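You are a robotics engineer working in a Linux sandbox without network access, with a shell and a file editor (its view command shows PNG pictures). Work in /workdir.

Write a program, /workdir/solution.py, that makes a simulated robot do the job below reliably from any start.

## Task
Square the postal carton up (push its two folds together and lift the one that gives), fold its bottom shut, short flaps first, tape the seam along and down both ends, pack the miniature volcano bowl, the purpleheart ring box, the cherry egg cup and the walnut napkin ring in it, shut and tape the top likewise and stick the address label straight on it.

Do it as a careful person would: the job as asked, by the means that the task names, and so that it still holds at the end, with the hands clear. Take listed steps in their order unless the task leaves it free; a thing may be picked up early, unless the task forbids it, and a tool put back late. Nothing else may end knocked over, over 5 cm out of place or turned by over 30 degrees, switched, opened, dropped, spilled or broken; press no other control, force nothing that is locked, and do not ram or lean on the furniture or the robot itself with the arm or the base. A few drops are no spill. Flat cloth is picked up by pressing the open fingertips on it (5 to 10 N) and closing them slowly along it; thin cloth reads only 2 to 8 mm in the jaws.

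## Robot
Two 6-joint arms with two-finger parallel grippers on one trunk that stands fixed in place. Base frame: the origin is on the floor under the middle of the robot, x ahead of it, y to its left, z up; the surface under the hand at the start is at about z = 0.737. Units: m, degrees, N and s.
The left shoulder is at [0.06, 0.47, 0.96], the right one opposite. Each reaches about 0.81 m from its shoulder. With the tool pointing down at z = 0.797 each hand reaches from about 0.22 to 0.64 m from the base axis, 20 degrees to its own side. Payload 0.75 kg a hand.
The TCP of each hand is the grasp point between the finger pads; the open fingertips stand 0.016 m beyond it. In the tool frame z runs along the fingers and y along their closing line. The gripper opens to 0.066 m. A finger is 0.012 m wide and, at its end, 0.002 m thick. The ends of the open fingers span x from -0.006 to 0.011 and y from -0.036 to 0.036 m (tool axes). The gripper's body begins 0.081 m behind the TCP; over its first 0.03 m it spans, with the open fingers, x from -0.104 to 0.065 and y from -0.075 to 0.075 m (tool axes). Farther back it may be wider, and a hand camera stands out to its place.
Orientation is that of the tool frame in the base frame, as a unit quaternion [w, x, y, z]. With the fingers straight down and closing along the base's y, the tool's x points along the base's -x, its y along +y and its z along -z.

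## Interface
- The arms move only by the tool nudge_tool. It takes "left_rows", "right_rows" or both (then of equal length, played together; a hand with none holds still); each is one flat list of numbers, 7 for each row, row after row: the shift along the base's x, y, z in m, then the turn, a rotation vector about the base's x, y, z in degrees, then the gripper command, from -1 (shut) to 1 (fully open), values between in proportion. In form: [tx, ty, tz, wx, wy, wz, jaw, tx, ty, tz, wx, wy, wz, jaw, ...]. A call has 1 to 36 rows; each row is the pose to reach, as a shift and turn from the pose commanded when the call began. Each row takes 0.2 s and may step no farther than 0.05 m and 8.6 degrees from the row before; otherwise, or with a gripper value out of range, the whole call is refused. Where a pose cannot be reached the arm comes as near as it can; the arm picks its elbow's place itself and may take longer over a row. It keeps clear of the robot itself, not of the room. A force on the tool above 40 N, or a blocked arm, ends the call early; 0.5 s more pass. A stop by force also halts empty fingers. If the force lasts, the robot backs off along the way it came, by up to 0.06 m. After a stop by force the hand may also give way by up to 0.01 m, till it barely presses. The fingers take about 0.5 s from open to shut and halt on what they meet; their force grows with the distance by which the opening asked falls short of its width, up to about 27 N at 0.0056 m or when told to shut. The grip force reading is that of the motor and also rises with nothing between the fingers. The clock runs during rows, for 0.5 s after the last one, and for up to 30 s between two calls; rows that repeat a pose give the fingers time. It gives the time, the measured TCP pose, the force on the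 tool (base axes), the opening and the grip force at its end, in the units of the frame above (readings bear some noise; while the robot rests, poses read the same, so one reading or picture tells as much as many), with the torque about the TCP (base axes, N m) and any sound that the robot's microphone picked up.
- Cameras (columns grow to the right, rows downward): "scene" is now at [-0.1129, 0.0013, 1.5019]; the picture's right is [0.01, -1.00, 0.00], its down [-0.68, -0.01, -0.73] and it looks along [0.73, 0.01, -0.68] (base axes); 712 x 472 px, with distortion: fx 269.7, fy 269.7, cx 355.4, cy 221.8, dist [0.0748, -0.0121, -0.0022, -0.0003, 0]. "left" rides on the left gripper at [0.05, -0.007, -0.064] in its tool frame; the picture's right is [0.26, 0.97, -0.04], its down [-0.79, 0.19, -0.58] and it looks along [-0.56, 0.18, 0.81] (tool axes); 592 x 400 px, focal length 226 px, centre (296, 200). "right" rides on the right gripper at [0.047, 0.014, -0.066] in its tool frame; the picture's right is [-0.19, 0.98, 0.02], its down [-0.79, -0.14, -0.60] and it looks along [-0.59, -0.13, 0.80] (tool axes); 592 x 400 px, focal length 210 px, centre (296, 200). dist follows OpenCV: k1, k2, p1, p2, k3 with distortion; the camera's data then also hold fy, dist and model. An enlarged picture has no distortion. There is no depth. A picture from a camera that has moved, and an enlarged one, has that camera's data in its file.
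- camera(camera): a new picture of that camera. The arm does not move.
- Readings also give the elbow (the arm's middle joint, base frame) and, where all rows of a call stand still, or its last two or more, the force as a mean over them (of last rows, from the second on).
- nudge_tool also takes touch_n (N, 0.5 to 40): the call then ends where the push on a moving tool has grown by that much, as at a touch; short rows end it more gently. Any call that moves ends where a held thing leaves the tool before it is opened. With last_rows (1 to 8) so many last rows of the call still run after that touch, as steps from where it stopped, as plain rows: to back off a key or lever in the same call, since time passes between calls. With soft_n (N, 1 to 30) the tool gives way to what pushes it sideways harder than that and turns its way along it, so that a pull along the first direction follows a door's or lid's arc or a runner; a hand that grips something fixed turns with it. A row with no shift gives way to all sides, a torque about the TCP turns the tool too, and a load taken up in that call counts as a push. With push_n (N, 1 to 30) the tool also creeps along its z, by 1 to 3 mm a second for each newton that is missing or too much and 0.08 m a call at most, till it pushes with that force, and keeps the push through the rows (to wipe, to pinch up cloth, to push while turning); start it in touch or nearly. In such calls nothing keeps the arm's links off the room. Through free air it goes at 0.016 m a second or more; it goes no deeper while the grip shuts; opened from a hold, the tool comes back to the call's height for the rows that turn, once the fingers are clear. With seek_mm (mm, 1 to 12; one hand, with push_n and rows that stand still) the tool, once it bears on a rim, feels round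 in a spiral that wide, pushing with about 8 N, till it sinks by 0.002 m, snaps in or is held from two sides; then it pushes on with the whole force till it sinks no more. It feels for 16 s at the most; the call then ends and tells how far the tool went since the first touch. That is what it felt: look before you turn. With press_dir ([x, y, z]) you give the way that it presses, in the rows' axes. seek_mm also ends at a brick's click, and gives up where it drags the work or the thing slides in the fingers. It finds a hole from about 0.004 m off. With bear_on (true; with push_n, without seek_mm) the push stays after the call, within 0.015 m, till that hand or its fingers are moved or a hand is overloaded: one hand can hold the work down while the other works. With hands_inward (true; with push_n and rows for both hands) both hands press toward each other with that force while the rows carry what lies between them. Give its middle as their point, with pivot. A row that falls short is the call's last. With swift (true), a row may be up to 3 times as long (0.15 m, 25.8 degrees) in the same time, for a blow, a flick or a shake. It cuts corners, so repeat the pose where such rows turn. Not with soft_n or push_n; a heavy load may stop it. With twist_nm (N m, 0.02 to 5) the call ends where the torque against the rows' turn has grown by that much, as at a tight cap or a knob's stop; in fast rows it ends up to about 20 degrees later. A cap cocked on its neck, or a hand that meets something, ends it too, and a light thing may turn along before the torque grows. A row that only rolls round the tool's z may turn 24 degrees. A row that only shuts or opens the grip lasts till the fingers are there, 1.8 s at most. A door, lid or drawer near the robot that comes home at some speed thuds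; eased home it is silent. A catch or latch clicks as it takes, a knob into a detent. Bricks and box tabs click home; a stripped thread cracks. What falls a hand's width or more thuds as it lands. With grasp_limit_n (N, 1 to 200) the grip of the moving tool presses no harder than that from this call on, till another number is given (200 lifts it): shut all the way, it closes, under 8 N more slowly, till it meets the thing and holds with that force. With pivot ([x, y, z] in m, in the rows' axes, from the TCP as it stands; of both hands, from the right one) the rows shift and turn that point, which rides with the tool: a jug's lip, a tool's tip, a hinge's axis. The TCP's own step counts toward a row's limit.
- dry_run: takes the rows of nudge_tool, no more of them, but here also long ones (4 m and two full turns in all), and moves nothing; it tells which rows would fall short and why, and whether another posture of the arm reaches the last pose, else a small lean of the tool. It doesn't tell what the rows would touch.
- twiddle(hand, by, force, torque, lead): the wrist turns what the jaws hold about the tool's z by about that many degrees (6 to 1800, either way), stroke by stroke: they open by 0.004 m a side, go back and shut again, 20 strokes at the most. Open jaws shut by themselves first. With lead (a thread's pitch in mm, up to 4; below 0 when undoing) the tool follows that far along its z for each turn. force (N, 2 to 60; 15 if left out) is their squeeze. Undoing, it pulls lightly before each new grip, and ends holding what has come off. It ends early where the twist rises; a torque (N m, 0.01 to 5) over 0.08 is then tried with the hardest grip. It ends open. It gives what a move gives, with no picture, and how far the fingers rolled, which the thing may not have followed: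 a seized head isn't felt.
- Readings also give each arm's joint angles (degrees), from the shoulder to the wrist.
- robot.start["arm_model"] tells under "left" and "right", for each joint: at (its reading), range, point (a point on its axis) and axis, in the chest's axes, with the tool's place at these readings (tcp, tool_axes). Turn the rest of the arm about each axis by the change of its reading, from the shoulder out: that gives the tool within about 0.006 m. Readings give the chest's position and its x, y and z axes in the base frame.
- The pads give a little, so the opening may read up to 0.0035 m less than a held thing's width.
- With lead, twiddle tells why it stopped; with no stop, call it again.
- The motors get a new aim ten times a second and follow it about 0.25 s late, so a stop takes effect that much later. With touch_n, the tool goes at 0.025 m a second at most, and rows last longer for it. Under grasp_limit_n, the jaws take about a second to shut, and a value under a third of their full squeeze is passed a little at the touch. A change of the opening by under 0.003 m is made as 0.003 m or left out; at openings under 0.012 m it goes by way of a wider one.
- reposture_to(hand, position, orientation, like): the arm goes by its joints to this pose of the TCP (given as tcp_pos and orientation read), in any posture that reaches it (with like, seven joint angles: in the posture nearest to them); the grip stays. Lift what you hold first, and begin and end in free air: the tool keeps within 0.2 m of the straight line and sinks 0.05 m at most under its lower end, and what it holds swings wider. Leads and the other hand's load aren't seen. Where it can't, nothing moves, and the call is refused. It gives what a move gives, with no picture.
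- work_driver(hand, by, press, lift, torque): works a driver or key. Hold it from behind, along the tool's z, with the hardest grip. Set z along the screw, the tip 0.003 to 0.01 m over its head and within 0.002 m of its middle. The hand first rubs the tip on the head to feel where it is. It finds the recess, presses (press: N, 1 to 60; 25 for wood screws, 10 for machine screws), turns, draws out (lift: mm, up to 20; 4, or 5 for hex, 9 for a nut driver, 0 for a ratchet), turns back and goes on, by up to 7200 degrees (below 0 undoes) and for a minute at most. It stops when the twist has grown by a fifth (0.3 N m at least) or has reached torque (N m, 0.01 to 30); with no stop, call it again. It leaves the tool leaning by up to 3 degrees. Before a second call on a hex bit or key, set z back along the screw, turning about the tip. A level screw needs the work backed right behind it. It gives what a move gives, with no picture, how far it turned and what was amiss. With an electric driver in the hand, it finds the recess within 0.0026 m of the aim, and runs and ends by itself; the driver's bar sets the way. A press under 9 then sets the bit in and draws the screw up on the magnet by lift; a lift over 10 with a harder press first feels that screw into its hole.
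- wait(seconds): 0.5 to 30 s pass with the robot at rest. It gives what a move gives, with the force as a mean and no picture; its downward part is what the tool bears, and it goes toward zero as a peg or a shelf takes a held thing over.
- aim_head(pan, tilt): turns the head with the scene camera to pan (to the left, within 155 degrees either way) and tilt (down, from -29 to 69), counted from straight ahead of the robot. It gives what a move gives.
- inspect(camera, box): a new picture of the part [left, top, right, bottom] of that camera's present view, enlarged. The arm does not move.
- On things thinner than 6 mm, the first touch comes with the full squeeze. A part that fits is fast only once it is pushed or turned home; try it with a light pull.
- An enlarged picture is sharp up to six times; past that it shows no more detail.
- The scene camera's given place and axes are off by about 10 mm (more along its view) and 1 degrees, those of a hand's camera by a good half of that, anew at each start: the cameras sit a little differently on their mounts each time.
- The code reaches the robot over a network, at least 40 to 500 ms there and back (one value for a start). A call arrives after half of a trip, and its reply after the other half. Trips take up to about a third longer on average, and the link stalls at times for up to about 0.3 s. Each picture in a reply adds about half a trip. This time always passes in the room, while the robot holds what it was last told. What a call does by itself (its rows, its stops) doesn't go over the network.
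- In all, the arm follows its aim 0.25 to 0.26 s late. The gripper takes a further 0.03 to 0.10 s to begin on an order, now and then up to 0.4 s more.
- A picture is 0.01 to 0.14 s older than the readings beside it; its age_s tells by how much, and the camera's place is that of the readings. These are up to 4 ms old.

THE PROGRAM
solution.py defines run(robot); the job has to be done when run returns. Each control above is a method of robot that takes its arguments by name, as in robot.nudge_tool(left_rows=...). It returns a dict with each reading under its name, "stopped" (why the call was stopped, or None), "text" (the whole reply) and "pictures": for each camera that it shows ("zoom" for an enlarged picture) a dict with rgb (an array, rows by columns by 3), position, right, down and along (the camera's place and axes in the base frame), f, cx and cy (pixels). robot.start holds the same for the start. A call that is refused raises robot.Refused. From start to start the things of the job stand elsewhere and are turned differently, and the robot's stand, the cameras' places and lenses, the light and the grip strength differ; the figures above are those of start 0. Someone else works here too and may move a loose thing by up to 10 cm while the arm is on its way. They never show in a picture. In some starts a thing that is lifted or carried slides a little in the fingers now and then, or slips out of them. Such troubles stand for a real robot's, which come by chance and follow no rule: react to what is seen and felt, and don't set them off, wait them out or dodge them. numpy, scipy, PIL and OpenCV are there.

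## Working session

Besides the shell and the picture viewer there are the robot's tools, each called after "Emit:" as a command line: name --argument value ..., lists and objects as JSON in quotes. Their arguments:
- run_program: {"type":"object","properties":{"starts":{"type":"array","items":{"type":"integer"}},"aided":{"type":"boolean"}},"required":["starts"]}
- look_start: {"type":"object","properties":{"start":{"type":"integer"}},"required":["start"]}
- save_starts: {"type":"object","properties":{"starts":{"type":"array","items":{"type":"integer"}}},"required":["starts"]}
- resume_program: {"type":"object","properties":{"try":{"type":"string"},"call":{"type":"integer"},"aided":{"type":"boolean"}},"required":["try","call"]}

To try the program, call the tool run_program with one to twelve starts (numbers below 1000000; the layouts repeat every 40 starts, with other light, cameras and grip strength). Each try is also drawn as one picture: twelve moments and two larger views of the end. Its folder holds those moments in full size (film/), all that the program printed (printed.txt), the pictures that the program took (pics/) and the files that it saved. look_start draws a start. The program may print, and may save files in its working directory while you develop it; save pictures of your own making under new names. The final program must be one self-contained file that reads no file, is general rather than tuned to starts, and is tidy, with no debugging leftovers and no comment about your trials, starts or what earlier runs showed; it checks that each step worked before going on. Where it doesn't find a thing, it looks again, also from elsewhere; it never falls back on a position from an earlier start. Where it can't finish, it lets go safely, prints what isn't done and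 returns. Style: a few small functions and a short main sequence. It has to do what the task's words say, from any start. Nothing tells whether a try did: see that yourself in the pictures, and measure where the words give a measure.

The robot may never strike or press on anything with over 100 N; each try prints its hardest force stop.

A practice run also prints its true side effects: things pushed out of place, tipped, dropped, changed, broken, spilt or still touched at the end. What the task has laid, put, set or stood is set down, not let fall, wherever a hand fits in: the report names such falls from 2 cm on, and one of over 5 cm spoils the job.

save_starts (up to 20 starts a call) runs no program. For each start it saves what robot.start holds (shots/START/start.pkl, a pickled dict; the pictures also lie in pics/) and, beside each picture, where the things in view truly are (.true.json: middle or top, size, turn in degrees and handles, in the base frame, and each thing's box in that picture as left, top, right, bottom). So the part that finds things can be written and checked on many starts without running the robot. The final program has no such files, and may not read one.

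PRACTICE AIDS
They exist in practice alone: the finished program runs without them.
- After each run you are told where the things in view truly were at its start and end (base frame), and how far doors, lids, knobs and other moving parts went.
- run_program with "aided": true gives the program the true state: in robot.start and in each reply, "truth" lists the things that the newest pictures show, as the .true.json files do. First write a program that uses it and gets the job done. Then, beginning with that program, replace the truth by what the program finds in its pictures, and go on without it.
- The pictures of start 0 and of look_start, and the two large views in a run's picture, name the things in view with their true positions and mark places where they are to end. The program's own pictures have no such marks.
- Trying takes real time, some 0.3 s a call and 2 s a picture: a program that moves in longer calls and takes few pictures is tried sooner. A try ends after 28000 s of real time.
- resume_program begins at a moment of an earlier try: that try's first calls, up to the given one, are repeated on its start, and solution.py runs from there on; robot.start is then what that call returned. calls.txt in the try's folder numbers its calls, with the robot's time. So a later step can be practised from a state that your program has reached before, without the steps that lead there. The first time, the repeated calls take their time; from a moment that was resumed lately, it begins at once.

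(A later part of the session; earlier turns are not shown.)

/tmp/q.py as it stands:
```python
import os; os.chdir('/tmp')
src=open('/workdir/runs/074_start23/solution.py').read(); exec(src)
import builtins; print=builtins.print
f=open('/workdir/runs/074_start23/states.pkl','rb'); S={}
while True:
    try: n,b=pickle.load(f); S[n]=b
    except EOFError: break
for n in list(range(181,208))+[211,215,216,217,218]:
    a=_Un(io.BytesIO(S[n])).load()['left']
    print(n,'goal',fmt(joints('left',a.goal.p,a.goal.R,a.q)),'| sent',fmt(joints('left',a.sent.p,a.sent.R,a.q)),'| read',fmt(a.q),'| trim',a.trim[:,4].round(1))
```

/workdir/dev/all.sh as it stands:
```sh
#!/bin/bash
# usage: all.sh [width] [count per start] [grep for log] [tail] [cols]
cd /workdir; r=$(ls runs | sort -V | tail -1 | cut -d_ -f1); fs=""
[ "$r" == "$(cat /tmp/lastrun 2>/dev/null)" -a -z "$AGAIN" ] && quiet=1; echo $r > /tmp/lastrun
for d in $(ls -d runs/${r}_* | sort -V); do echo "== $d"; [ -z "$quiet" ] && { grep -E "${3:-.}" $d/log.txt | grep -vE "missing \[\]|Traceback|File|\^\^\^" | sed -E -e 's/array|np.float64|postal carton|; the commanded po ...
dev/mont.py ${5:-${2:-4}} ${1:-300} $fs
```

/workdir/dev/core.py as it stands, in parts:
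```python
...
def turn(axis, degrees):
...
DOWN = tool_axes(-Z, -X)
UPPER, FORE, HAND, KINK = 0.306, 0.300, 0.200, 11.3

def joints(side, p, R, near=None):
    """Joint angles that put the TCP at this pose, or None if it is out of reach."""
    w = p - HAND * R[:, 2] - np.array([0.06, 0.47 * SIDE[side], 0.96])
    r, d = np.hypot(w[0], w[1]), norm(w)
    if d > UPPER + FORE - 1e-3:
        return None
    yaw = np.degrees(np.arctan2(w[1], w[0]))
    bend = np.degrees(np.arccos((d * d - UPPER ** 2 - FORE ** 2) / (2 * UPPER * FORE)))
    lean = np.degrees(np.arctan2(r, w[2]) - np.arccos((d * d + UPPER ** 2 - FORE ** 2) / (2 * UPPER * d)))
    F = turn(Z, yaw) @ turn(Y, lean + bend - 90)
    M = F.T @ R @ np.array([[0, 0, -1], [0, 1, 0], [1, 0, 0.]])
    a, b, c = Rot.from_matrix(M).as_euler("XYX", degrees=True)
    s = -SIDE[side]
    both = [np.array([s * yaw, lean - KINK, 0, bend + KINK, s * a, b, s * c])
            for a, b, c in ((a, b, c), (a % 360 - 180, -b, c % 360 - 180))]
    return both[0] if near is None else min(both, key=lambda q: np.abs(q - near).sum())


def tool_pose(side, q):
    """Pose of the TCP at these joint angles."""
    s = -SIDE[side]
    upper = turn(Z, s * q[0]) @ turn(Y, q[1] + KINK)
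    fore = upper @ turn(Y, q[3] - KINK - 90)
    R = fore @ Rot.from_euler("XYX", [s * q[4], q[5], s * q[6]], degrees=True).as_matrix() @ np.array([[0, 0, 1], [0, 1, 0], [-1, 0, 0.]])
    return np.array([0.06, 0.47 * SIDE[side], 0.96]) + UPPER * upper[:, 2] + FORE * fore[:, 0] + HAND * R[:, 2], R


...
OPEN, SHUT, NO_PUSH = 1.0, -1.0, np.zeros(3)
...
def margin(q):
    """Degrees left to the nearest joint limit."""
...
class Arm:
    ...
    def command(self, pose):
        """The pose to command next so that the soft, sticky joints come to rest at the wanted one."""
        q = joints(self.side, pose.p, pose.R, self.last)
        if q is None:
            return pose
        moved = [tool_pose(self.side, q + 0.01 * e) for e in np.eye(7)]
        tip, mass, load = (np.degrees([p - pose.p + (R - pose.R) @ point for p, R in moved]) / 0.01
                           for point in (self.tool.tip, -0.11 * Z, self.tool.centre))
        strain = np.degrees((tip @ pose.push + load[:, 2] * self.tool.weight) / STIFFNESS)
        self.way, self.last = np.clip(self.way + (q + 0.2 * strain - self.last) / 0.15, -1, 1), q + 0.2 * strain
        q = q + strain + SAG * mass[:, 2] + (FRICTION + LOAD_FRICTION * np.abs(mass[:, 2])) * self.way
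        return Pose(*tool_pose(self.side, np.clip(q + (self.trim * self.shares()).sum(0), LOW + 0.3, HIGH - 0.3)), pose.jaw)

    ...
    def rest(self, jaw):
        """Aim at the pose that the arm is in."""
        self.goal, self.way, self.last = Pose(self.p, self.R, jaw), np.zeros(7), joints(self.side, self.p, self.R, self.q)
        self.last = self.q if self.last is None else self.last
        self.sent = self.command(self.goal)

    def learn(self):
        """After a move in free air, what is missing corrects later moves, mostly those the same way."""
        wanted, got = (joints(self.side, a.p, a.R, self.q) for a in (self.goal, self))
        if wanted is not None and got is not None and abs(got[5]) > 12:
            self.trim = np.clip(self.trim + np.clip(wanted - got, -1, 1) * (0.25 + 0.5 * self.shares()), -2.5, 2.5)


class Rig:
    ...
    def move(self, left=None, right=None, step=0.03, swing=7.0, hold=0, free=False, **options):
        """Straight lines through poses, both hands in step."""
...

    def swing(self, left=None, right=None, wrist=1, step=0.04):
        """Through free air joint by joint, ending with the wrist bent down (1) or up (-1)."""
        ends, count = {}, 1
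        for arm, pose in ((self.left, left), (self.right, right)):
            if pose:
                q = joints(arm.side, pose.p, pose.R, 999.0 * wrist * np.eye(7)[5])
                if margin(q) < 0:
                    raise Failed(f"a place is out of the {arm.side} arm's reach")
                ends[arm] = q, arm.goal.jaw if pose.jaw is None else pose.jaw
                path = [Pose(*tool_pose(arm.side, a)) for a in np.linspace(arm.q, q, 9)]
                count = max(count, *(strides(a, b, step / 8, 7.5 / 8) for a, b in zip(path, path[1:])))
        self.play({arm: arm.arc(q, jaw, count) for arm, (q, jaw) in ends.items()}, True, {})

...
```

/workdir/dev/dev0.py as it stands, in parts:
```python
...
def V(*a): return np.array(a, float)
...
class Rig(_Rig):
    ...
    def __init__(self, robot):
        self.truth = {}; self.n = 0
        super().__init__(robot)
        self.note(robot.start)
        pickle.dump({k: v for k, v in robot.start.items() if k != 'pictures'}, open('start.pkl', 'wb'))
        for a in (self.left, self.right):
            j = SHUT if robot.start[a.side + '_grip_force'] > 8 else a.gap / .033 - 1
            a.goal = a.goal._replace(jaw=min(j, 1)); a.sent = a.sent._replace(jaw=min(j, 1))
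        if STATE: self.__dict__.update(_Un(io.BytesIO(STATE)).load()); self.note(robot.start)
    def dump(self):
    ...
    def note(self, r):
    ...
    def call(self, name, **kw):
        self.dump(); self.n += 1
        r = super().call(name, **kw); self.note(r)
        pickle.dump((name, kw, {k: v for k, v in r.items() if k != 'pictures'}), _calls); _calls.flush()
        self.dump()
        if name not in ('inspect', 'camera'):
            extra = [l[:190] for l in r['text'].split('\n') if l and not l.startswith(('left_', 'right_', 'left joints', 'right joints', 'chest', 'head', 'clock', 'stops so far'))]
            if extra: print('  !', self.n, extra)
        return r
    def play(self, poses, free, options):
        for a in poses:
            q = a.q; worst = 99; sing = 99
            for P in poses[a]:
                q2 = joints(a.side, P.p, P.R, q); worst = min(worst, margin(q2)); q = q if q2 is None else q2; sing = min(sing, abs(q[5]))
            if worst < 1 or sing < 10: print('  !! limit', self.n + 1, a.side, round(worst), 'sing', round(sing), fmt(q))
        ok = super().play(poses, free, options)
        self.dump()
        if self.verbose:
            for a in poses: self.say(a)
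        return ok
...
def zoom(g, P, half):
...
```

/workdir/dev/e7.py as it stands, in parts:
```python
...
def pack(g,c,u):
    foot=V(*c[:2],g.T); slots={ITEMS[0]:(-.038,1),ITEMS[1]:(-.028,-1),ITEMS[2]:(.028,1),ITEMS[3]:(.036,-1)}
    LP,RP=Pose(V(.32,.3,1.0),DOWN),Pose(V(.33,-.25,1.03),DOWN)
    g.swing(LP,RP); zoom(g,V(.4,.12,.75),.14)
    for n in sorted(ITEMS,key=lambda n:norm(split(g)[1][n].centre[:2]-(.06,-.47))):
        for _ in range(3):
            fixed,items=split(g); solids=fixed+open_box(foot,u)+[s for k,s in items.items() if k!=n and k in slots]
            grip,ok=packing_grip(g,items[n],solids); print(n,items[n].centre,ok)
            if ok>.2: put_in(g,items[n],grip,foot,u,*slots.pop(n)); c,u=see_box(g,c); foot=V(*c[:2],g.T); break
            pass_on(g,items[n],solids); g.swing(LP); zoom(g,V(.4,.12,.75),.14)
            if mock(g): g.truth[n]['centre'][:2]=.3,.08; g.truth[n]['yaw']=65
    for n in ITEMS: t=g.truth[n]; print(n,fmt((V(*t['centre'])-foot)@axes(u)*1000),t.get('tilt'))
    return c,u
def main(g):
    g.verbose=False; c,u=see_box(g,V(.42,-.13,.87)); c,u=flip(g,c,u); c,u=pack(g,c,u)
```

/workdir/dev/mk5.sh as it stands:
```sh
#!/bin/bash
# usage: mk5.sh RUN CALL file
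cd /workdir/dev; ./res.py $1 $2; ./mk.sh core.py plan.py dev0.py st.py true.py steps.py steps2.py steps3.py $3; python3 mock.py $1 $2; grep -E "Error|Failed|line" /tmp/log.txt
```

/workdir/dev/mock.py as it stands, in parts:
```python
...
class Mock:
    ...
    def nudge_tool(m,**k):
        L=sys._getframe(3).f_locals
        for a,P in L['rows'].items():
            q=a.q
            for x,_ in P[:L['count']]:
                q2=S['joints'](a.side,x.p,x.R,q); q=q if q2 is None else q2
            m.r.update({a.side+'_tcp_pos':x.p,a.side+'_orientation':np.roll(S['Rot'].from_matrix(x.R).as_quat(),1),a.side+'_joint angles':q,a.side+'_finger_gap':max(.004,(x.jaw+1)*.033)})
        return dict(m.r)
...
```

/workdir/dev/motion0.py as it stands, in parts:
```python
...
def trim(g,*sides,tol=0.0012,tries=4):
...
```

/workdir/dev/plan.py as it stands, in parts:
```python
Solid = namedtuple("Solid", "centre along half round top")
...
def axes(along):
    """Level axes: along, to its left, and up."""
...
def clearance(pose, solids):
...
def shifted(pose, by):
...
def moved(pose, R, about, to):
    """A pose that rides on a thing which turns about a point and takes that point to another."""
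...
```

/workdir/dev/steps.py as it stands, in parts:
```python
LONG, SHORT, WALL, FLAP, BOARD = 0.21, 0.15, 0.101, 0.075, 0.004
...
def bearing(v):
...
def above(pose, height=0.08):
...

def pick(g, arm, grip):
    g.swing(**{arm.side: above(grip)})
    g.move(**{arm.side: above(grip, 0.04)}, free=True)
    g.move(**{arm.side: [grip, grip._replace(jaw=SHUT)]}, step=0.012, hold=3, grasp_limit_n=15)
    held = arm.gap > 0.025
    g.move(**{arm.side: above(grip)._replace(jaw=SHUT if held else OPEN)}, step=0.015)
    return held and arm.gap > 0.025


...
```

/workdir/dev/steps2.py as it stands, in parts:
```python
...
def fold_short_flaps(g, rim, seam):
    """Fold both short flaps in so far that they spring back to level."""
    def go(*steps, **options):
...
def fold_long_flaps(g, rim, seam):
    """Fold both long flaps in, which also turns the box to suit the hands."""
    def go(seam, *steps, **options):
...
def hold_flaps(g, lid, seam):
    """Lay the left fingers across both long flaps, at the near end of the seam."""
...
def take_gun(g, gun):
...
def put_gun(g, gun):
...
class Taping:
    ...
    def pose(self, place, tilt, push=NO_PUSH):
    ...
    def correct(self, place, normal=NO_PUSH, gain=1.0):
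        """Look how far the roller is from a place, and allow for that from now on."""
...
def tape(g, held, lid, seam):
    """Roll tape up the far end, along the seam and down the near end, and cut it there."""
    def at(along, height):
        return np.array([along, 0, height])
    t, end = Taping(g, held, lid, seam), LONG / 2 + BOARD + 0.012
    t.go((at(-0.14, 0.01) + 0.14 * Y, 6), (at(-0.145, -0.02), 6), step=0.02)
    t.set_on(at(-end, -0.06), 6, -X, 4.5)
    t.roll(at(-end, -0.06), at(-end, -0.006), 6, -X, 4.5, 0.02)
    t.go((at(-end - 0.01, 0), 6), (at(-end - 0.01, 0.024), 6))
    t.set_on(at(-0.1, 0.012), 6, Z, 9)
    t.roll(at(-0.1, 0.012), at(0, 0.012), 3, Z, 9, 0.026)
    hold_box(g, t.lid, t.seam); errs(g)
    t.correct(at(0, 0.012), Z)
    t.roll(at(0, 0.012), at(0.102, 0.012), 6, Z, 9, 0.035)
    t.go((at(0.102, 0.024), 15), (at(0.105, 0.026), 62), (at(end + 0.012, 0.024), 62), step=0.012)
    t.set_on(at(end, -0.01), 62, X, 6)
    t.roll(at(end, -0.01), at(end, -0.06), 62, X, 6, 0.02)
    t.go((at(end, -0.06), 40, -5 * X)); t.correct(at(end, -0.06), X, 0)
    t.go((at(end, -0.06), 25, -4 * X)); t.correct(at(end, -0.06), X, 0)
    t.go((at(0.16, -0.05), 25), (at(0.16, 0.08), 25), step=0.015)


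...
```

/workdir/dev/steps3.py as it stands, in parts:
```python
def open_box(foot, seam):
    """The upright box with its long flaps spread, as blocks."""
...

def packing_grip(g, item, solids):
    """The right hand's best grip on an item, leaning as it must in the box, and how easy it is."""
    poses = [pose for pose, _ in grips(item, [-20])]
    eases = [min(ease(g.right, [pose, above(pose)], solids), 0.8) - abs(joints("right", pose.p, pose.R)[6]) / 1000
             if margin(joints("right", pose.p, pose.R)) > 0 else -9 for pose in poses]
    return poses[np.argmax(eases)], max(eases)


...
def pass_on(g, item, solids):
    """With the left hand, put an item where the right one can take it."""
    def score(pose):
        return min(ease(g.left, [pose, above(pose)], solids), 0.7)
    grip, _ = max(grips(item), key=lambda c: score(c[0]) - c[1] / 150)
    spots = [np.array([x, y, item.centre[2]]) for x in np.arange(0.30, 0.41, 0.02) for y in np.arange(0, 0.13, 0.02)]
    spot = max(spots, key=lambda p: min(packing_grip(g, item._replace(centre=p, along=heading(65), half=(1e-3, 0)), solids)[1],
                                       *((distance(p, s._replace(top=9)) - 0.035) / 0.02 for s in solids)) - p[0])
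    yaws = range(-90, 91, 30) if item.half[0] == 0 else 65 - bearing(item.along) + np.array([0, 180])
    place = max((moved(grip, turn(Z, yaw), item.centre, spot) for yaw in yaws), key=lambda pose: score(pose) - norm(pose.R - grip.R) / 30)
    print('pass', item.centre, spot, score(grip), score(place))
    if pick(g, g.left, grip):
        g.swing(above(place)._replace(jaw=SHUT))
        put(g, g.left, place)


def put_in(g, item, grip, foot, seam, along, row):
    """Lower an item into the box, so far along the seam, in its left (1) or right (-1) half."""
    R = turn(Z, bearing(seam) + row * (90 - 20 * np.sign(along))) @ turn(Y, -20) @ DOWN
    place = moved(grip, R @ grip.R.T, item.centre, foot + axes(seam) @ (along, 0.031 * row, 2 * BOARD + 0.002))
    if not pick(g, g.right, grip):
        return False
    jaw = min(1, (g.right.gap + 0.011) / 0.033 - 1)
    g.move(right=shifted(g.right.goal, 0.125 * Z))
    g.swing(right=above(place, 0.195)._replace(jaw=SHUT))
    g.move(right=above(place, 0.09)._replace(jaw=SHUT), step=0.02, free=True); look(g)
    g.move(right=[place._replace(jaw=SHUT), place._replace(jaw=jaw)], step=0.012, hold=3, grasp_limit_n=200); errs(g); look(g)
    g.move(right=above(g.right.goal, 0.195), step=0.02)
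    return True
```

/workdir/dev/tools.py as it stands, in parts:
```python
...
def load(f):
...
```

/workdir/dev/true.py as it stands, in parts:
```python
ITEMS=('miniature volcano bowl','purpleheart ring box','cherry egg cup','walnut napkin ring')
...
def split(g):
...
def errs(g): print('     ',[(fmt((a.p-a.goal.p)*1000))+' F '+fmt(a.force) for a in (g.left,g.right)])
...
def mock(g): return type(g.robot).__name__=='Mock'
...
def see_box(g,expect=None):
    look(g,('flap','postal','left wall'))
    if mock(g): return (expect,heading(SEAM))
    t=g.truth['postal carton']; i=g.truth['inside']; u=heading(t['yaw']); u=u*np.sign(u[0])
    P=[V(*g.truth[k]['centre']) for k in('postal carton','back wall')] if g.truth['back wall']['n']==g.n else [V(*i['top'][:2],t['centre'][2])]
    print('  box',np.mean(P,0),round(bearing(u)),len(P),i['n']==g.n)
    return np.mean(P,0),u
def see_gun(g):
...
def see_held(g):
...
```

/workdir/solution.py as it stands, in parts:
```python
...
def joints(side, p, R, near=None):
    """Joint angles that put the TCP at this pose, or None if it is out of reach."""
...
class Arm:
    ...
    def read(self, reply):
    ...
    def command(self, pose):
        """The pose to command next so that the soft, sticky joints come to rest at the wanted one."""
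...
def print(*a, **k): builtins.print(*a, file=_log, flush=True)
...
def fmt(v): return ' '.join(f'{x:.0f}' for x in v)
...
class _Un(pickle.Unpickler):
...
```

```bash
cd /workdir; cat >> /tmp/q.py <<'E'
a=_Un(io.BytesIO(S[198])).load()['left']; print(a.trim.round(1), a.way, a.last, a.goal)
c=a.command(a.goal); print(joints('left',c.p,c.R,a.q))
print([ (n,_Un(io.BytesIO(S[n])).load()['left'].trim[:,5].round(1)) for n in (164,170,175,181,183,189)])
E
python3 /tmp/q.py | tail -9; grep -n "^FRICTION\|^SAG\|^LOW\|^HIGH" runs/074_start23/solution.py | cut -c1-120
```

```text
216 goal 44 44 0 70 0 66 -17 | sent 44 43 0 70 0 66 -17 | read 44 44 0 70 0 66 -17 | trim [-0.2 -0.3]
217 goal 44 48 0 71 -0 61 -17 | sent 44 47 0 71 -0 61 -17 | read 44 48 0 70 -0 62 -17 | trim [-0.2 -0.3]
218 goal 44 41 0 68 -0 71 -17 | sent 44 39 0 67 -0 71 -17 | read 44 42 0 67 -0 71 -17 | trim [-0.2 -0.3]
[[-0.2  0.1  0.  -0.2 -0.3 -2.5 -0.2]
 [-0.3  0.2  0.   0.1 -2.5 -2.5 -1.5]] [ 1.  1.  0.  1. -1.  1.  1.] [  48.592    40.4084    0.       84.7887 -180.      -54.8029 -108.408 ] Pose(p=array([0.381 , 0.106 , 0.8167]), R=array([[-0.9205, -0.3907,  0.    ],
       [-0.3907,  0.9205,  0.    ],
       [ 0.    , -0.    , -1.    ]]), jaw=1.0, push=array([0., 0., 0.]))
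[48.6641 34.7057  0.     82.93    5.3    62.5821 71.7488]
[(164, array([-0.6, -0.2])), (170, array([-1. , -0.7])), (175, array([-1.4, -2. ])), (181, array([-1.4, -2. ])), (183, array([-2.5, -2.5])), (189, array([-2.5, -2.5]))]
69:LOW = np.array([-175, -104, -999, 2, -175, -105, -175.])
70:HIGH = np.array([175, 70, 999, 178, 175, 126, 175.])
72:SAG = np.array([0, 2.2, 0, 2.0, 4.0, 2.0, 0])
73:FRICTION = np.array([0.25, 0.03, 0, 0.38, 0.2, 0.1, 0.35])
```

```bash
cd /workdir; cat > /tmp/q.py <<'E'
import os; os.chdir('/tmp')
src=open('/workdir/runs/074_start23/solution.py').read(); exec(src)
import builtins; print=builtins.print
for r in ('064','073','074'):
  f=open(f'/workdir/runs/{r}_start23/states.pkl','rb'); S={}
  while True:
    try: n,b=pickle.load(f); S[n]=b
    except EOFError: break
  was={}
  for n in S:
    for s in('left','right'):
        a=_Un(io.BytesIO(S[n])).load()[s]; bad=norm(a.last-a.q)>60
        if bad!=was.get(s,(False,))[0]: print(r,n,s,fmt(a.last),'|',fmt(a.q),'| before',was.get(s))
        was[s]=bad,fmt(a.q)
E
python3 /tmp/q.py
```

```text
064 51 left 64 34 0 49 19 79 -47 | 35 -13 0 106 -0 87 36 | before None
064 51 right 23 38 0 41 19 82 -47 | 32 20 0 66 17 106 56 | before None
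064 52 left 64 34 0 58 20 71 -50 | 64 34 0 49 19 78 -47 | before (np.True_, '35 -13 0 106 -0 87 36')
064 52 right 23 37 0 52 20 73 -50 | 23 38 0 42 18 82 -46 | before (np.True_, '32 20 0 66 17 106 56')
064 65 right 11 -29 0 144 68 47 -94 | 11 7 0 88 24 72 -64 | before (np.False_, '11 7 0 88 24 72 -64')
064 66 right 19 -17 0 146 87 37 -114 | 11 -30 0 143 67 47 -94 | before (np.True_, '11 7 0 88 24 72 -64')
064 73 left 74 47 0 37 -40 71 62 | 31 29 0 74 61 70 -93 | before (np.False_, '31 29 0 74 61 70 -93')
064 74 left 74 47 0 40 -40 70 64 | 74 47 0 38 -39 71 62 | before (np.True_, '31 29 0 74 61 70 -93')
064 77 right 3 -3 0 82 0 101 3 | 2 -17 0 134 66 63 -106 | before (np.False_, '2 -17 0 134 66 63 -106')
064 79 right 2 17 0 95 0 68 173 | 2 12 0 92 -0 75 136 | before (np.True_, '4 -2 0 81 0 101 3')
064 84 right 3 -3 0 82 0 101 3 | 2 12 0 73 -0 95 173 | before (np.False_, '2 32 0 65 -0 84 173')
064 85 right 3 -3 0 82 0 101 3 | 3 1 0 80 0 100 40 | before (np.True_, '2 12 0 73 -0 95 173')
064 87 right 3 24 -0 51 39 89 -69 | 4 -2 0 82 0 101 4 | before (np.False_, '4 -2 0 82 0 101 4')
064 88 right 18 35 -0 46 35 75 -60 | 4 24 0 50 39 89 -69 | before (np.True_, '4 -2 0 82 0 101 4')
073 73 left 74 47 0 37 -40 71 62 | 31 29 0 74 61 70 -93 | before None
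073 79 right 3 -3 0 82 0 101 3 | 2 -17 0 134 66 63 -106 | before (np.False_, '2 -17 0 134 66 63 -106')
073 81 right 2 17 0 95 0 68 173 | 2 12 0 92 -0 75 136 | before (np.True_, '3 -3 0 81 0 101 3')
073 86 right 3 -3 -0 82 -0 101 3 | 2 12 0 73 -0 95 173 | before (np.False_, '1 32 0 64 -0 84 173')
073 87 right 3 -3 -0 82 -0 101 3 | 3 1 0 80 0 100 40 | before (np.True_, '2 12 0 73 -0 95 173')
073 89 right 25 26 -0 53 25 66 -50 | 4 -2 0 82 0 101 3 | before (np.False_, '4 -2 0 82 0 101 3')
073 90 right 26 23 -0 66 27 57 -54 | 25 26 0 53 25 66 -51 | before (np.True_, '4 -2 0 82 0 101 3')
073 131 right 105 2 -0 116 -83 70 46 | 52 -5 0 92 8 51 -21 | before (np.False_, '52 -5 0 92 8 51 -21')
073 132 right 105 5 -0 119 -85 69 53 | 105 2 0 115 -82 70 44 | before (np.True_, '52 -5 0 92 8 51 -21')
073 153 right 3 -3 -0 82 -0 101 3 | 77 -5 0 79 -26 63 -3 | before (np.False_, '77 -5 0 79 -26 62 -3')
073 155 right 2 10 -0 75 0 94 173 | 2 7 0 76 0 95 136 | before (np.True_, '3 -3 0 81 0 101 3')
073 161 right 3 -3 0 82 0 101 3 | 2 15 0 98 -0 67 173 | before (np.False_, '2 30 0 106 0 43 173')
073 162 right 3 -3 0 82 0 101 3 | 3 1 0 85 0 94 40 | before (np.True_, '2 15 0 98 -0 67 173')
074 164 left 41 42 0 53 -121 -67 98 | 41 43 0 52 59 67 -81 | before None
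074 166 right 1 8 0 135 90 65 -33 | 3 -2 0 81 0 101 3 | before (np.False_, '3 -2 0 81 0 101 3')
074 167 right 7 30 0 132 109 77 -55 | 1 8 0 135 90 65 -33 | before (np.True_, '3 -2 0 81 0 101 3')
074 169 right 18 30 0 143 125 79 -156 | 10 31 0 130 112 76 -54 | before (np.False_, '7 30 0 132 109 76 -55')
074 170 right 18 30 0 143 125 79 -156 | 18 30 0 143 126 79 -156 | before (np.True_, '10 31 0 130 112 76 -54')
074 171 right 7 -9 0 147 95 58 -116 | 18 30 0 143 126 79 -156 | before (np.False_, '18 30 0 143 126 79 -156')
074 172 right 7 -9 0 147 95 58 -116 | 7 -9 0 147 95 58 -116 | before (np.True_, '18 30 0 143 126 79 -156')
074 173 right 4 4 0 141 96 61 -36 | 7 -9 0 147 95 58 -116 | before (np.False_, '7 -9 0 147 95 58 -116')
074 174 right 10 29 0 138 116 77 -60 | 4 4 0 141 96 61 -36 | before (np.True_, '7 -9 0 147 95 58 -116')
074 176 right 17 38 0 140 125 82 -161 | 13 30 0 136 119 76 -59 | before (np.False_, '11 29 0 138 116 77 -60')
074 177 right 17 38 0 140 125 82 -161 | 17 39 0 140 125 83 -160 | before (np.True_, '13 30 0 136 119 76 -59')
074 178 right 7 -0 0 148 100 60 -127 | 17 39 0 140 125 83 -160 | before (np.False_, '17 39 0 140 125 83 -160')
074 179 right 7 -0 0 148 100 60 -127 | 7 -0 0 148 100 60 -127 | before (np.True_, '17 39 0 140 125 83 -160')
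074 181 right 45 3 0 102 -14 69 68 | 7 -16 0 142 87 59 -102 | before (np.False_, '7 -0 0 148 100 60 -127')
074 182 right 46 10 0 106 -16 58 72 | 45 3 0 103 -14 68 68 | before (np.True_, '7 -16 0 142 87 59 -102')
074 203 left 54 30 0 87 -17 59 -97 | 51 25 0 90 -17 60 -80 | before (np.True_, '33 -8 0 110 5 80 32')
074 211 left 33 -8 0 111 0 77 33 | 63 22 0 102 -18 54 -86 | before (np.False_, '63 31 0 105 -22 44 -80')
074 212 left 33 -8 0 111 0 77 33 | 38 -3 0 109 -3 71 12 | before (np.True_, '63 22 0 102 -18 54 -86')
074 214 left 44 41 0 68 -0 71 -17 | 33 -8 0 110 0 76 33 | before (np.False_, '33 -8 0 110 0 76 33')
074 215 left 44 44 0 70 0 66 -17 | 44 41 0 68 0 72 -17 | before (np.True_, '33 -8 0 110 0 76 33')
074 222 left 33 -8 0 111 0 77 33 | 48 31 0 86 0 62 -14 | before (np.False_, '48 39 0 88 -0 53 -14')
074 223 left 33 -8 0 111 0 77 33 | 33 -8 0 111 0 76 33 | before (np.True_, '48 31 0 86 0 62 -14')
074 224 left 48 31 0 86 0 63 92 | 33 -8 0 111 0 76 33 | before (np.False_, '33 -8 0 111 0 76 33')
074 225 left 48 34 0 88 0 58 92 | 48 31 0 86 0 63 91 | before (np.True_, '33 -8 0 111 0 76 33')
074 232 left 33 -8 0 111 0 77 33 | 47 31 0 85 0 64 91 | before (np.False_, '47 39 0 88 0 53 91')
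074 233 left 33 -8 0 111 0 77 33 | 33 -8 0 110 0 78 33 | before (np.True_, '47 31 0 85 0 64 91')
074 234 left 47 31 0 85 0 64 91 | 33 -8 0 110 0 78 33 | before (np.False_, '33 -8 0 110 0 78 33')
074 235 left 47 35 0 87 0 58 91 | 48 31 0 85 0 64 91 | before (np.True_, '33 -8 0 110 0 78 33')
074 242 left 33 -8 0 111 0 77 33 | 48 31 0 85 0 64 92 | before (np.False_, '48 39 0 88 -0 52 92')
074 243 left 33 -8 0 111 0 77 33 | 33 -8 0 110 0 77 33 | before (np.True_, '48 31 0 85 0 64 92')
074 248 left 56 30 0 87 0 62 106 | 47 14 0 114 0 52 38 | before (np.False_, '47 26 0 117 0 37 38')
074 249 left 56 36 0 90 0 55 106 | 56 31 0 87 0 62 105 | before (np.True_, '47 14 0 114 0 52 38')
074 252 left 33 -8 0 111 0 77 33 | 56 30 0 87 0 63 106 | before (np.False_, '56 39 0 90 0 52 106')
074 253 left 33 -8 0 111 0 77 33 | 33 -8 0 111 -0 77 33 | before (np.True_, '56 30 0 87 0 63 106')
074 254 left 57 31 0 87 0 63 131 | 33 -8 0 111 -0 77 33 | before (np.False_, '33 -8 0 111 -0 77 33')
074 255 left 57 35 0 88 0 57 131 | 57 30 0 87 0 62 130 | before (np.True_, '33 -8 0 111 -0 77 33')
074 262 left 33 -8 0 111 0 77 33 | 55 28 0 92 -0 60 135 | before (np.False_, '55 37 0 95 0 49 135')
074 263 left 33 -8 0 111 0 77 33 | 33 -8 0 110 -0 77 33 | before (np.True_, '55 28 0 92 -0 60 135')
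074 264 left 58 35 0 80 -8 78 150 | 33 -8 0 110 -0 77 33 | before (np.False_, '33 -8 0 110 -0 77 33')
074 265 left 58 39 0 81 -8 72 151 | 58 36 0 79 -8 78 150 | before (np.True_, '33 -8 0 110 -0 77 33')
074 272 left 33 -8 0 111 0 77 33 | 60 36 0 80 -10 77 143 | before (np.False_, '60 44 0 82 -10 66 145')
074 273 left 33 -8 0 111 0 77 33 | 34 -8 0 110 0 78 34 | before (np.True_, '60 36 0 80 -10 77 143')
074 274 left 40 25 0 95 0 60 130 | 34 -8 0 110 0 78 34 | before (np.False_, '34 -8 0 110 0 78 34')
074 275 left 40 29 0 97 0 54 130 | 40 25 0 95 1 60 130 | before (np.True_, '34 -8 0 110 0 78 34')
074 282 left 33 -8 0 111 0 77 33 | 60 31 0 86 0 63 150 | before (np.False_, '60 39 0 88 0 53 150')
074 283 left 33 -8 0 111 0 77 33 | 33 -8 0 111 -0 77 33 | before (np.True_, '60 31 0 86 0 63 150')
074 284 left 54 25 0 96 15 50 -60 | 33 -8 0 111 -0 77 33 | before (np.False_, '33 -8 0 111 -0 77 33')
074 285 left 54 29 0 98 17 45 -63 | 54 25 0 96 15 50 -61 | before (np.True_, '33 -8 0 111 -0 77 33')
074 288 left 49 29 0 89 -1 47 4 | 55 26 0 96 15 50 -60 | before (np.False_, '55 34 0 99 19 39 -65')
074 289 left 49 34 0 92 -1 39 4 | 49 29 0 90 -1 47 4 | before (np.True_, '55 26 0 96 15 50 -60')
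074 292 left 33 -8 0 111 0 77 33 | 49 30 0 89 -1 47 4 | before (np.False_, '49 38 0 92 -1 36 5')
074 293 left 33 -8 0 111 0 77 33 | 34 -8 0 111 0 77 33 | before (np.True_, '49 30 0 89 -1 47 4')
074 294 left 49 35 0 77 0 68 167 | 34 -8 0 111 0 77 33 | before (np.False_, '34 -8 0 111 0 77 33')
074 295 left 49 39 0 79 0 62 167 | 49 35 0 77 -0 67 167 | before (np.True_, '34 -8 0 111 0 77 33')
074 302 left 33 -8 0 111 0 77 33 | 47 36 0 75 0 68 165 | before (np.False_, '47 43 0 79 0 58 165')
074 303 left 33 -8 0 111 0 77 33 | 33 -8 0 110 0 78 33 | before (np.True_, '47 36 0 75 0 68 165')
```

```bash
cd /workdir/dev; python3 - <<'E'
s=open('core.py').read()
s=s.replace("def joints(side, p, R, near=None):","def joints(side, p, R):")
a=s.index("    both = [np.array([s * yaw"); b=s.index("def tool_pose")
s=s[:a]+"    return np.array([s * yaw, lean - KINK, 0, bend + KINK, s * a, b, s * c])\n\n\n"+s[b:]
s=s.replace("joints(self.side, pose.p, pose.R, self.last)","joints(self.side, pose.p, pose.R)").replace("joints(self.side, self.p, self.R, self.q)","joints(self.side, self.p, self.R)").replace("joints(self.side, a.p, a.R, self.q)","joints(self.side, a.p, a.R)")
s=s.replace("def swing(self, left=None, right=None, wrist=1, step=0.04):","def swing(self, left=None, right=None, step=0.04):").replace('''joint by joint, ending with the wrist bent down (1) or up (-1)."""''','''joint by joint."""''').replace(", 999.0 * wrist * np.eye(7)[5])",")")
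open('core.py','w').write(s)
s=open('dev0.py').read()
s=s.replace("joints(a.side, P.p, P.R, q)","joints(a.side, P.p, P.R)").replace("        self.dump(); self.n += 1","        self.n += 1").replace("self.note(robot.start)\n    def dump","self.note(robot.start)\n        self.dump()\n    def dump")
open('dev0.py','w').write(s)
s=open('mock.py').read(); s=s.replace("x.p,x.R,q)","x.p,x.R)"); open('mock.py','w').write(s)
s=open('steps3.py').read(); s=s.replace("np.arange(0, 0.13, 0.02)","np.arange(0, 0.15, 0.02)"); open('steps3.py','w').write(s)
s=open('e7.py').read()
a=s.index("    for n in sorted(ITEMS"); b=s.index("    for n in ITEMS: t=")
s=s[:a]+'''    for _ in range(10):
        if not slots: break
        fixed,items=split(g); solids={n:fixed+open_box(foot,u)+[items[k] for k in slots if k!=n] for n in slots}
        G={n:packing_grip(g,items[n],solids[n]) for n in slots}; n=max(G,key=lambda n:G[n][1]); print(n,items[n].centre,G[n][1])
        if G[n][1]>.2: put_in(g,items[n],G[n][0],foot,u,*slots.pop(n)); g.swing(right=RP); c,u=see_box(g,c); foot=V(*c[:2],g.T); continue
        n=min(slots,key=lambda n:norm(items[n].centre[:2]-(.3,.12)))
        pass_on(g,items[n],solids[n]); g.swing(LP); zoom(g,V(.4,.12,.75),.14)
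        if mock(g): g.truth[n]['centre'][:2]=.3,.12; g.truth[n]['yaw']=65
'''+s[b:]
s=s[:s.index("def main")]
open('e7.py','w').write(s+'''def main(g):
    g.verbose=False; g.left.trim*=0; c,u=see_box(g,V(.403,-.1165,.8)); c,u=pack(g,c,u)
    gun=see_gun(g)
    fold_short_flaps(g,c+(WALL/2-.003)*Z,u); c,u=see_box(g,c)
    fold_long_flaps(g,c+(WALL/2-.003)*Z,u); c,u=see_box(g,c); lid=c+(WALL/2+.004)*Z
    hold_flaps(g,lid,u); errs(g); c,u=see_box(g,c); lid=c+(WALL/2+.002)*Z
    take_gun(g,gun); held=see_held(g)
    tape(g,held,lid,u)
    g.move(above(g.left.goal)); put_gun(g,gun); c,u=see_box(g,c)
''')
s=open('steps2.py').read()
s=s.replace('''    t.go((at(end, -0.06), 40, -5 * X)); t.correct(at(end, -0.06), X, 0)
    t.go((at(end, -0.06), 25, -4 * X)); t.correct(at(end, -0.06), X, 0)
''','''    for tilt in (44, 37, 30):
        t.go((at(end, -0.06), tilt, -3 * X)); t.correct(at(end, -0.06), X, 0.7)
''').replace("(at(0.16, -0.05), 25), (at(0.16, 0.08), 25)","(at(0.16, -0.05), 30), (at(0.16, 0.08), 30)")
open('steps2.py','w').write(s)
E
./mk5.sh 074_start23 187 e7.py; grep -E "pass|bowl|ring|cup" /tmp/log.txt | grep -v " T "
```

```text
/workdir/runs/074_start23 187
mock done
purpleheart ring box [0.367 0.11  0.746] 0.04614898409141455
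pass [0.367 0.11  0.746] [0.3   0.12  0.746] 0.7 0.7
purpleheart ring box [0.3   0.12  0.746] 0.7831221863937528
miniature volcano bowl [0.308 0.203 0.746] -9
pass [0.308 0.203 0.746] [0.3   0.12  0.746] 0.7 0.7
miniature volcano bowl [0.3   0.12  0.746] 0.7830218954076676
cherry egg cup [0.395 0.184 0.746] -9
pass [0.395 0.184 0.746] [0.3   0.12  0.746] 0.7 0.7
cherry egg cup [0.3   0.12  0.746] 0.7831221863937528
walnut napkin ring [0.436 0.104 0.746] -9
pass [0.436 0.104 0.746] [0.3   0.12  0.746] 0.7 0.7
walnut napkin ring [0.3   0.12  0.746] 0.783071902662349
miniature volcano bowl -171 193 11 0
purpleheart ring box -171 193 21 0
cherry egg cup -171 193 21 0
walnut napkin ring -171 193 16 0
```

Emit:
resume_program --try "074_start23" --call 187 --aided true

```text
start 23: the program ran to its end; ended at 350 s after 19 calls; force stops 0; side effects: pk box is still touched; picture: runs/075_start23/film.png
truly, at the start (base frame, m): postal carton middle [0.464, -0.086, 0.748], turned -92.0 degrees; miniature volcano bowl middle [0.308, 0.203, 0.757], turned 6.0 degrees; postal carton inside top [0.42, -0.085, 0.825], turned -92.0 degrees; purpleheart ring box middle [0.367, 0.11, 0.767], turned -79.0 degrees; cherry egg cup middle [0.395, 0.184, 0.767], turned 90.0 degrees; walnut napkin ring middle [0.436, 0.104, 0.762], turned -62.0 degrees; address label middle [0.56, 0.132, 0.821], turned -82.0 degrees; jaw screw middle [0.415, 0.323, 0.78], turned 167.0 degrees; jaw screw middle [0.37, 0.333, 0.78], turned 167.0 degrees; red hex key middle [0.557, 0.29, 0.803], turned -103.0 degrees; jaw screw middle [0.459, 0.313, 0.78], turned 167.0 degrees; postal carton front bottom flap middle [0.376, -0.083, 0.748], turned to 0.0 degrees (shut 90.0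, open 0.0); postal carton left bottom flap middle [0.381, -0.053, 0.754], turned to 0.0 degrees (shut 90.0, open 0.0); postal carton back bottom flap middle [0.37, -0.233, 0.757], turned to 0.0 degrees (shut 90.0, open 0.0); jaw screw middle [0.504, 0.302, 0.78], turned 167.0 degrees; screw rack middle [0.459, 0.313, 0.765], turned -103.0 degrees
truly, at the end (base frame, m): postal carton middle [0.452, -0.056, 0.798], turned 14.0 degrees; miniature volcano bowl middle [0.308, 0.203, 0.757], turned 6.0 degrees; purpleheart ring box middle [0.291, 0.114, 0.974], turned -50.0 degrees; cherry egg cup middle [0.395, 0.184, 0.767], turned 90.0 degrees; walnut napkin ring middle [0.436, 0.104, 0.762], turned -62.0 degrees; address label middle [0.56, 0.132, 0.821], turned -82.0 degrees; postal carton front top flap middle [0.448, -0.038, 0.882], turned to -30.4 degrees (shut 90.0, open 0.0); jaw screw middle [0.459, 0.313, 0.78], turned 167.0 degrees; screw rack middle [0.459, 0.313, 0.765], turned -103.0 degrees; red hex key middle [0.557, 0.29, 0.803], turned -103.0 degrees; jaw screw middle [0.504, 0.302, 0.78], turned 167.0 degrees; postal carton left top flap middle [0.369, -0.156, 0.883], turned to -0.1 degrees (shut 90.0, open 0.0); postal carton left wall middle [0.369, -0.156, 0.798], turned to 88.3 degrees (shut 90.0, open 0.0); dovetail jaw middle [0.396, 0.516, 0.76], turned -32.0 degrees; postal carton front bottom flap middle [0.461, -0.094, 0.748], turned to 90.3 degrees (shut 90.0, open 0.0); label feeder middle [0.585, 0.135, 0.784], turned -82.0 degrees
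truly, parts that move: postal carton front bottom flap turns from 90 (shut) to 0 (open) degrees: 0 at the start, 0 to 90.3 on the way, 90.3 at the end; postal carton left bottom flap turns from 90 (shut) to 0 (open) degrees: 0 at the start, 0 to 90.8 on the way, 90 at the end; postal carton back bottom flap turns from 90 (shut) to 0 (open) degrees: 0 at the start, 0 to 90.3 on the way, 90.2 at the end; postal carton right bottom flap turns from 90 (shut) to 0 (open) degrees: 90.7 at the start, 90 to 90.7 on the way, 90 at the end; postal carton right wall turns from 90 (shut) to 0 (open) degrees: 88.3 at the start, 88.3 to 88.3 on the way, 88.3 at the end; postal carton left wall turns from 90 (shut) to 0 (open) degrees: 88.3 at the start, 88.3 to 88.3 on the way, 88.3 at the end; postal carton back wall turns from 90 (shut) to 0 (open) degrees: 91.7 at the start, 91.7 to 91.7 on the way, 91.7 at the end; postal carton right top flap turns from 90 (shut) to 0 (open) degrees: 0 at the start, 0 to 1 on the way, 1 at the end
```

```bash
cd /workdir; dev/all.sh 450 4 . 4 4 | sed 's/ miss.*fix/ fix/'; f=($(ls runs/075*/pics/*zoom.png)); n=${#f[@]}; dev/mont.py 4 450 ${f[4]} ${f[8]} ${f[17]} ${f[19]} ${f[23]} ${f[28]} ${f[n-7]} ${f[n-1]}
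```

```text
== runs/075_start23
 T 189 bbf:90 btf:-37 fbf:90 ftf:-36 lbf:90 ltf:-0 lw:88 0.425, -0.043, 0.798] yaw -18.0 tilt 90 rtf:1
 box 0.403 -0.1165 0.798 ] -18 2 False
purpleheart ring box 0.367 0.11 0.746] 0.0461
pass 0.367 0.11 0.746] 0.3 0.12 0.746] 0.7 0.7
purpleheart ring box 0.293 0.115 0.746] 0.7765
 raise Failed(f"a place is out of the {arm.side} arms reach")
<run_path>.Failed: a place is out of the right arms reachbash: f: bad array subscript
```

View /workdir/pics/m.png

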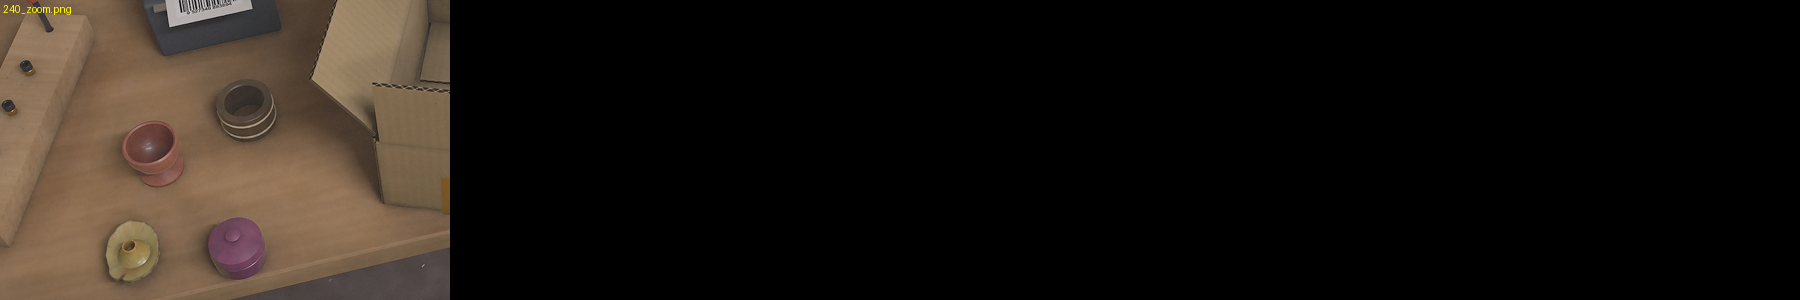

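```bash
cd /workdir/dev; python3 - <<'E'
s=open('steps.py').read()
s=s.replace("""def pick(g, arm, grip):
    g.swing(**{arm.side: above(grip)})""","""def pick(g, arm, grip, height=0.08):
    g.swing(**{arm.side: above(grip, height)})""").replace("above(grip)._replace(jaw=SHUT if held else OPEN)}, step=0.015)","above(grip, height)._replace(jaw=SHUT if held else OPEN)}, step=0.018)")
open('steps.py','w').write(s)
s=open('steps3.py').read()
a=s.index("    R = turn(Z, bearing(seam) + row"); b=s.index("    jaw = min")
s=s[:a]+'''    spot, walls = foot + axes(seam) @ (along, 0.031 * row, 2 * BOARD + 0.002), box_walls(foot, seam)
    place = max((moved(grip, turn(Z, bearing(seam) + 90 * row + yaw) @ turn(Y, -20) @ DOWN @ grip.R.T, item.centre, spot) for yaw in range(-30, 31, 3)),
                key=lambda pose: min(margin(joints("right", pose.p, pose.R)) / 500, *(clearance(above(pose, z), walls) for z in (0, 0.03, 0.06))))
    print('  in', clearance(place, walls), fmt(joints("right", place.p, place.R)))
    if not pick(g, g.right, grip, 0.205):
        return False
'''+s[b:]
s=s.replace("    g.move(right=shifted(g.right.goal, 0.125 * Z))\n","")
s=s.replace("def packing_grip",'''def box_walls(foot, seam):
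    """The walls and the flaps of the upright box, as blocks."""
    left, rim = np.cross(Z, seam), foot[2] + 2 * BOARD + WALL
    return [Solid(foot + s * (LONG + BOARD) / 2 * seam, seam, (0, SHORT / 2), BOARD / 2, rim + FLAP) for s in (1, -1)] + [
        Solid(foot + s * (SHORT + BOARD + r) / 2 * left, seam, (LONG / 2, 0), BOARD / 2, rim + 0.87 * r)
        for s in (1, -1) for r in np.linspace(0, FLAP, 4)]


def packing_grip''')
open('steps3.py','w').write(s)
E
sed -i 's/if mock(g): return (expect,heading(SEAM))/if mock(g): return (expect,heading(SEAM-1))/' true.py
./mk5.sh 074_start23 187 e7.py; grep -E " in " /tmp/log.txt | grep -v " T "
```

```text
/workdir/runs/074_start23 187
mock done
  in 0.007777692516691737 49 48 0 71 -3 81 171
  in 0.014994533297531292 44 38 0 92 25 42 -75
  in 0.018794045662305612 44 37 0 93 2 30 -4
  in 0.015654330274184097 47 47 0 72 -17 73 133
```

Emit:
resume_program --try "074_start23" --call 187 --aided true

```text
start 23: the program ran to its end; ended at 535 s after 110 calls; force stops 0; side effects: pk carton back top is still touched; pk carton front top is still touched; picture: runs/076_start23/film.png
truly, at the start (base frame, m): postal carton middle [0.464, -0.086, 0.748], turned -92.0 degrees; miniature volcano bowl middle [0.308, 0.203, 0.757], turned 6.0 degrees; postal carton inside top [0.42, -0.085, 0.825], turned -92.0 degrees; purpleheart ring box middle [0.367, 0.11, 0.767], turned -79.0 degrees; cherry egg cup middle [0.395, 0.184, 0.767], turned 90.0 degrees; walnut napkin ring middle [0.436, 0.104, 0.762], turned -62.0 degrees; address label middle [0.56, 0.132, 0.821], turned -82.0 degrees; jaw screw middle [0.415, 0.323, 0.78], turned 167.0 degrees; jaw screw middle [0.37, 0.333, 0.78], turned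 167.0 degrees; red hex key middle [0.557, 0.29, 0.803], turned -103.0 degrees; jaw screw middle [0.459, 0.313, 0.78], turned 167.0 degrees; postal carton front bottom flap middle [0.376, -0.083, 0.748], turned to 0.0 degrees (shut 90.0, open 0.0); postal carton left bottom flap middle [0.381, -0.053, 0.754], turned to 0.0 degrees (shut 90.0, open 0.0); postal carton back bottom flap middle [0.37, -0.233, 0.757], turned to 0.0 degrees (shut 90.0, open 0.0); jaw screw middle [0.504, 0.302, 0.78], turned 167.0 degrees; screw rack middle [0.459, 0.313, 0.765], turned -103.0 degrees
truly, at the end (base frame, m): postal carton middle [0.531, -0.065, 0.812], turned -28.0 degrees; postal carton inside top [0.49, -0.13, 0.768], turned -28.0 degrees; cherry egg cup middle [0.579, -0.143, 0.777], turned 56.0 degrees; walnut napkin ring middle [0.554, -0.189, 0.772], turned 109.0 degrees; address label middle [0.56, 0.132, 0.821], turned -82.0 degrees; postal carton left top flap middle [0.443, -0.104, 0.868], turned to 89.3 degrees (shut 90.0, open 0.0); postal carton back top flap middle [0.464, -0.224, 0.895], turned to -28.0 degrees (shut 90.0, open 0.0); postal carton left wall middle [0.403, -0.085, 0.826], turned to 88.3 degrees (shut 90.0, open 0.0); postal carton front top flap middle [0.549, -0.055, 0.896], turned to -27.0 degrees (shut 90.0, open 0.0); postal carton back wall middle [0.463, -0.203, 0.812], turned to 91.7 degrees (shut 90.0, open 0.0); postal carton front bottom flap middle [0.507, -0.096, 0.762], turned to 90.2 degrees (shut 90.0, open 0.0); postal carton back bottom flap middle [0.474, -0.166, 0.761], turned to 90.2 degrees (shut 90.0, open 0.0); postal carton right top flap middle [0.562, -0.17, 0.848], turned to 90.7 degrees (shut 90.0, open 0.0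); postal carton right bottom flap middle [0.551, -0.164, 0.756], turned to 89.9 degrees (shut 90.0, open 0.0); label feeder middle [0.585, 0.135, 0.784], turned -82.0 degrees; postal carton right wall middle [0.59, -0.184, 0.797], turned to 88.3 degrees (shut 90.0, open 0.0)
truly, parts that move: postal carton front bottom flap turns from 90 (shut) to 0 (open) degrees: 0 at the start, 0 to 90.3 on the way, 90.2 at the end; postal carton left bottom flap turns from 90 (shut) to 0 (open) degrees: 0 at the start, 0 to 89.9 on the way, 89.9 at the end; postal carton back bottom flap turns from 90 (shut) to 0 (open) degrees: 0 at the start, 0 to 90.2 on the way, 90.2 at the end; postal carton front top flap turns from 90 (shut) to 0 (open) degrees: -35.9 at the start, -35.9 to -13.7 on the way, -27 at the end; postal carton back top flap turns from 90 (shut) to 0 (open) degrees: -37.1 at the start, -37.1 to -14.8 on the way, -28 at the end; postal carton left top flap turns from 90 (shut) to 0 (open) degrees: -0 at the start, -0 to 148.9 on the way, 89.3 at the end; postal carton right top flap turns from 90 (shut) to 0 (open) degrees: 1 at the start, 1 to 151.8 on the way, 90.7 at the end; postal carton back wall turns from 90 (shut) to 0 (open) degrees: 91.7 at the start, 91.7 to 91.7 on the way, 91.7 at the end
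```

```bash
cd /workdir; dev/all.sh 450 4 . 4 4 | sed 's/ miss.*fix/ fix/' | grep -v "^ T "; f=($(ls runs/076*/pics/*zoom.png)); n=${#f[@]}; dev/mont.py 4 450 ${f[4]} ${f[8]} ${f[17]} ${f[19]} ${f[23]} ${f[28]} ${f[n-7]} ${f[n-1]}
```

```text
== runs/076_start23
 box 0.403 -0.1165 0.798 ] -18 2 False
purpleheart ring box 0.367 0.11 0.746] 0.0461
pass 0.367 0.11 0.746] 0.3 0.12 0.746] 0.7 0.7
purpleheart ring box 0.293 0.117 0.746] 0.7767
 in 0.0077 49 48 0 71 -4 81 170
 2 2 1 F 3 -3 0, 2 -0 -1 F 2 0 2 T211 lw:88 0.425, -0.043, 0.798] yaw -18.0 tilt 90
 box 0.403 -0.1165 0.798 ] -18 2 False
miniature volcano bowl 0.308 0.203 0.746] -9
pass 0.308 0.203 0.746] 0.3 0.12 0.746] 0.7 0.7
miniature volcano bowl 0.298 0.12 0.746] 0.7873
 in 0.0149 44 38 0 92 26 42 -76
 -3 2 2 F 3 -3 1, -1 -1 -0 F -1 -1 2 T233 lw:88 0.425, -0.043, 0.798] yaw -18.0 tilt 90
 box 0.403 -0.1165 0.798 ] -18 2 False
cherry egg cup 0.395 0.184 0.746] -9
pass 0.395 0.184 0.746] 0.3 0.12 0.746] 0.7 0.7
cherry egg cup 0.298 0.121 0.746] 0.7930
 in 0.0187 44 37 0 93 3 31 -6
 2 -1 2 F 3 -3 1, 2 -2 -1 F 2 1 2 T255 lw:88 0.426, -0.043, 0.798] yaw -18.0 tilt 90
 box 0.4035 -0.1165 0.798 ] -18 2 False
walnut napkin ring 0.436 0.104 0.746] -9
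pass 0.436 0.104 0.746] 0.3 0.12 0.746] 0.7 0.7
walnut napkin ring 0.297 0.119 0.746] 0.7916
 in 0.0156 48 47 0 72 -17 73 132
 -0 -2 2 F 3 -3 0, -2 -3 -3 F -4 -5 2 T278 lw:88 0.426, -0.043, 0.798] yaw -18.0 tilt 90
 box 0.4035 -0.1165 0.798 ] -18 2 False
miniature volcano bowl -35 33 18 0
purpleheart ring box -33 -20 28 0
cherry egg cup 25 30 28 10
walnut napkin ring 23 -21 23 7
 4 3 -4 F 3 -4 5, -5 2 -6 F -1 1 6 T285 bbf:90 btf:-37 fbf:90 ftf:-36 ltf:95 0.425, -0.044, 0.798] yaw -18.0 tilt 90 rbf:90 rtf:98
 -0 -1 5 F -4 6 7, 2 1 3 F 0 -1 5 T288 bbf:90 fbf:90 ftf:-36 lbf:90 ltf:149 0.427, -0.045, 0.798] yaw -18.0 tilt 90 rbf:90 rtf:152
0.0242 0.0239
 box 0.4055 -0.1175 0.798 ] -19 2 False
 ! 295 stopped in row 11 (left hand): the arm was blocked (hand on something outside)
uper().play(poses, free, options)
 raise Failed("a thing slipped from the hand" if slip else "a move was cut short")
<run_path>.Failed: a move was cut short
```

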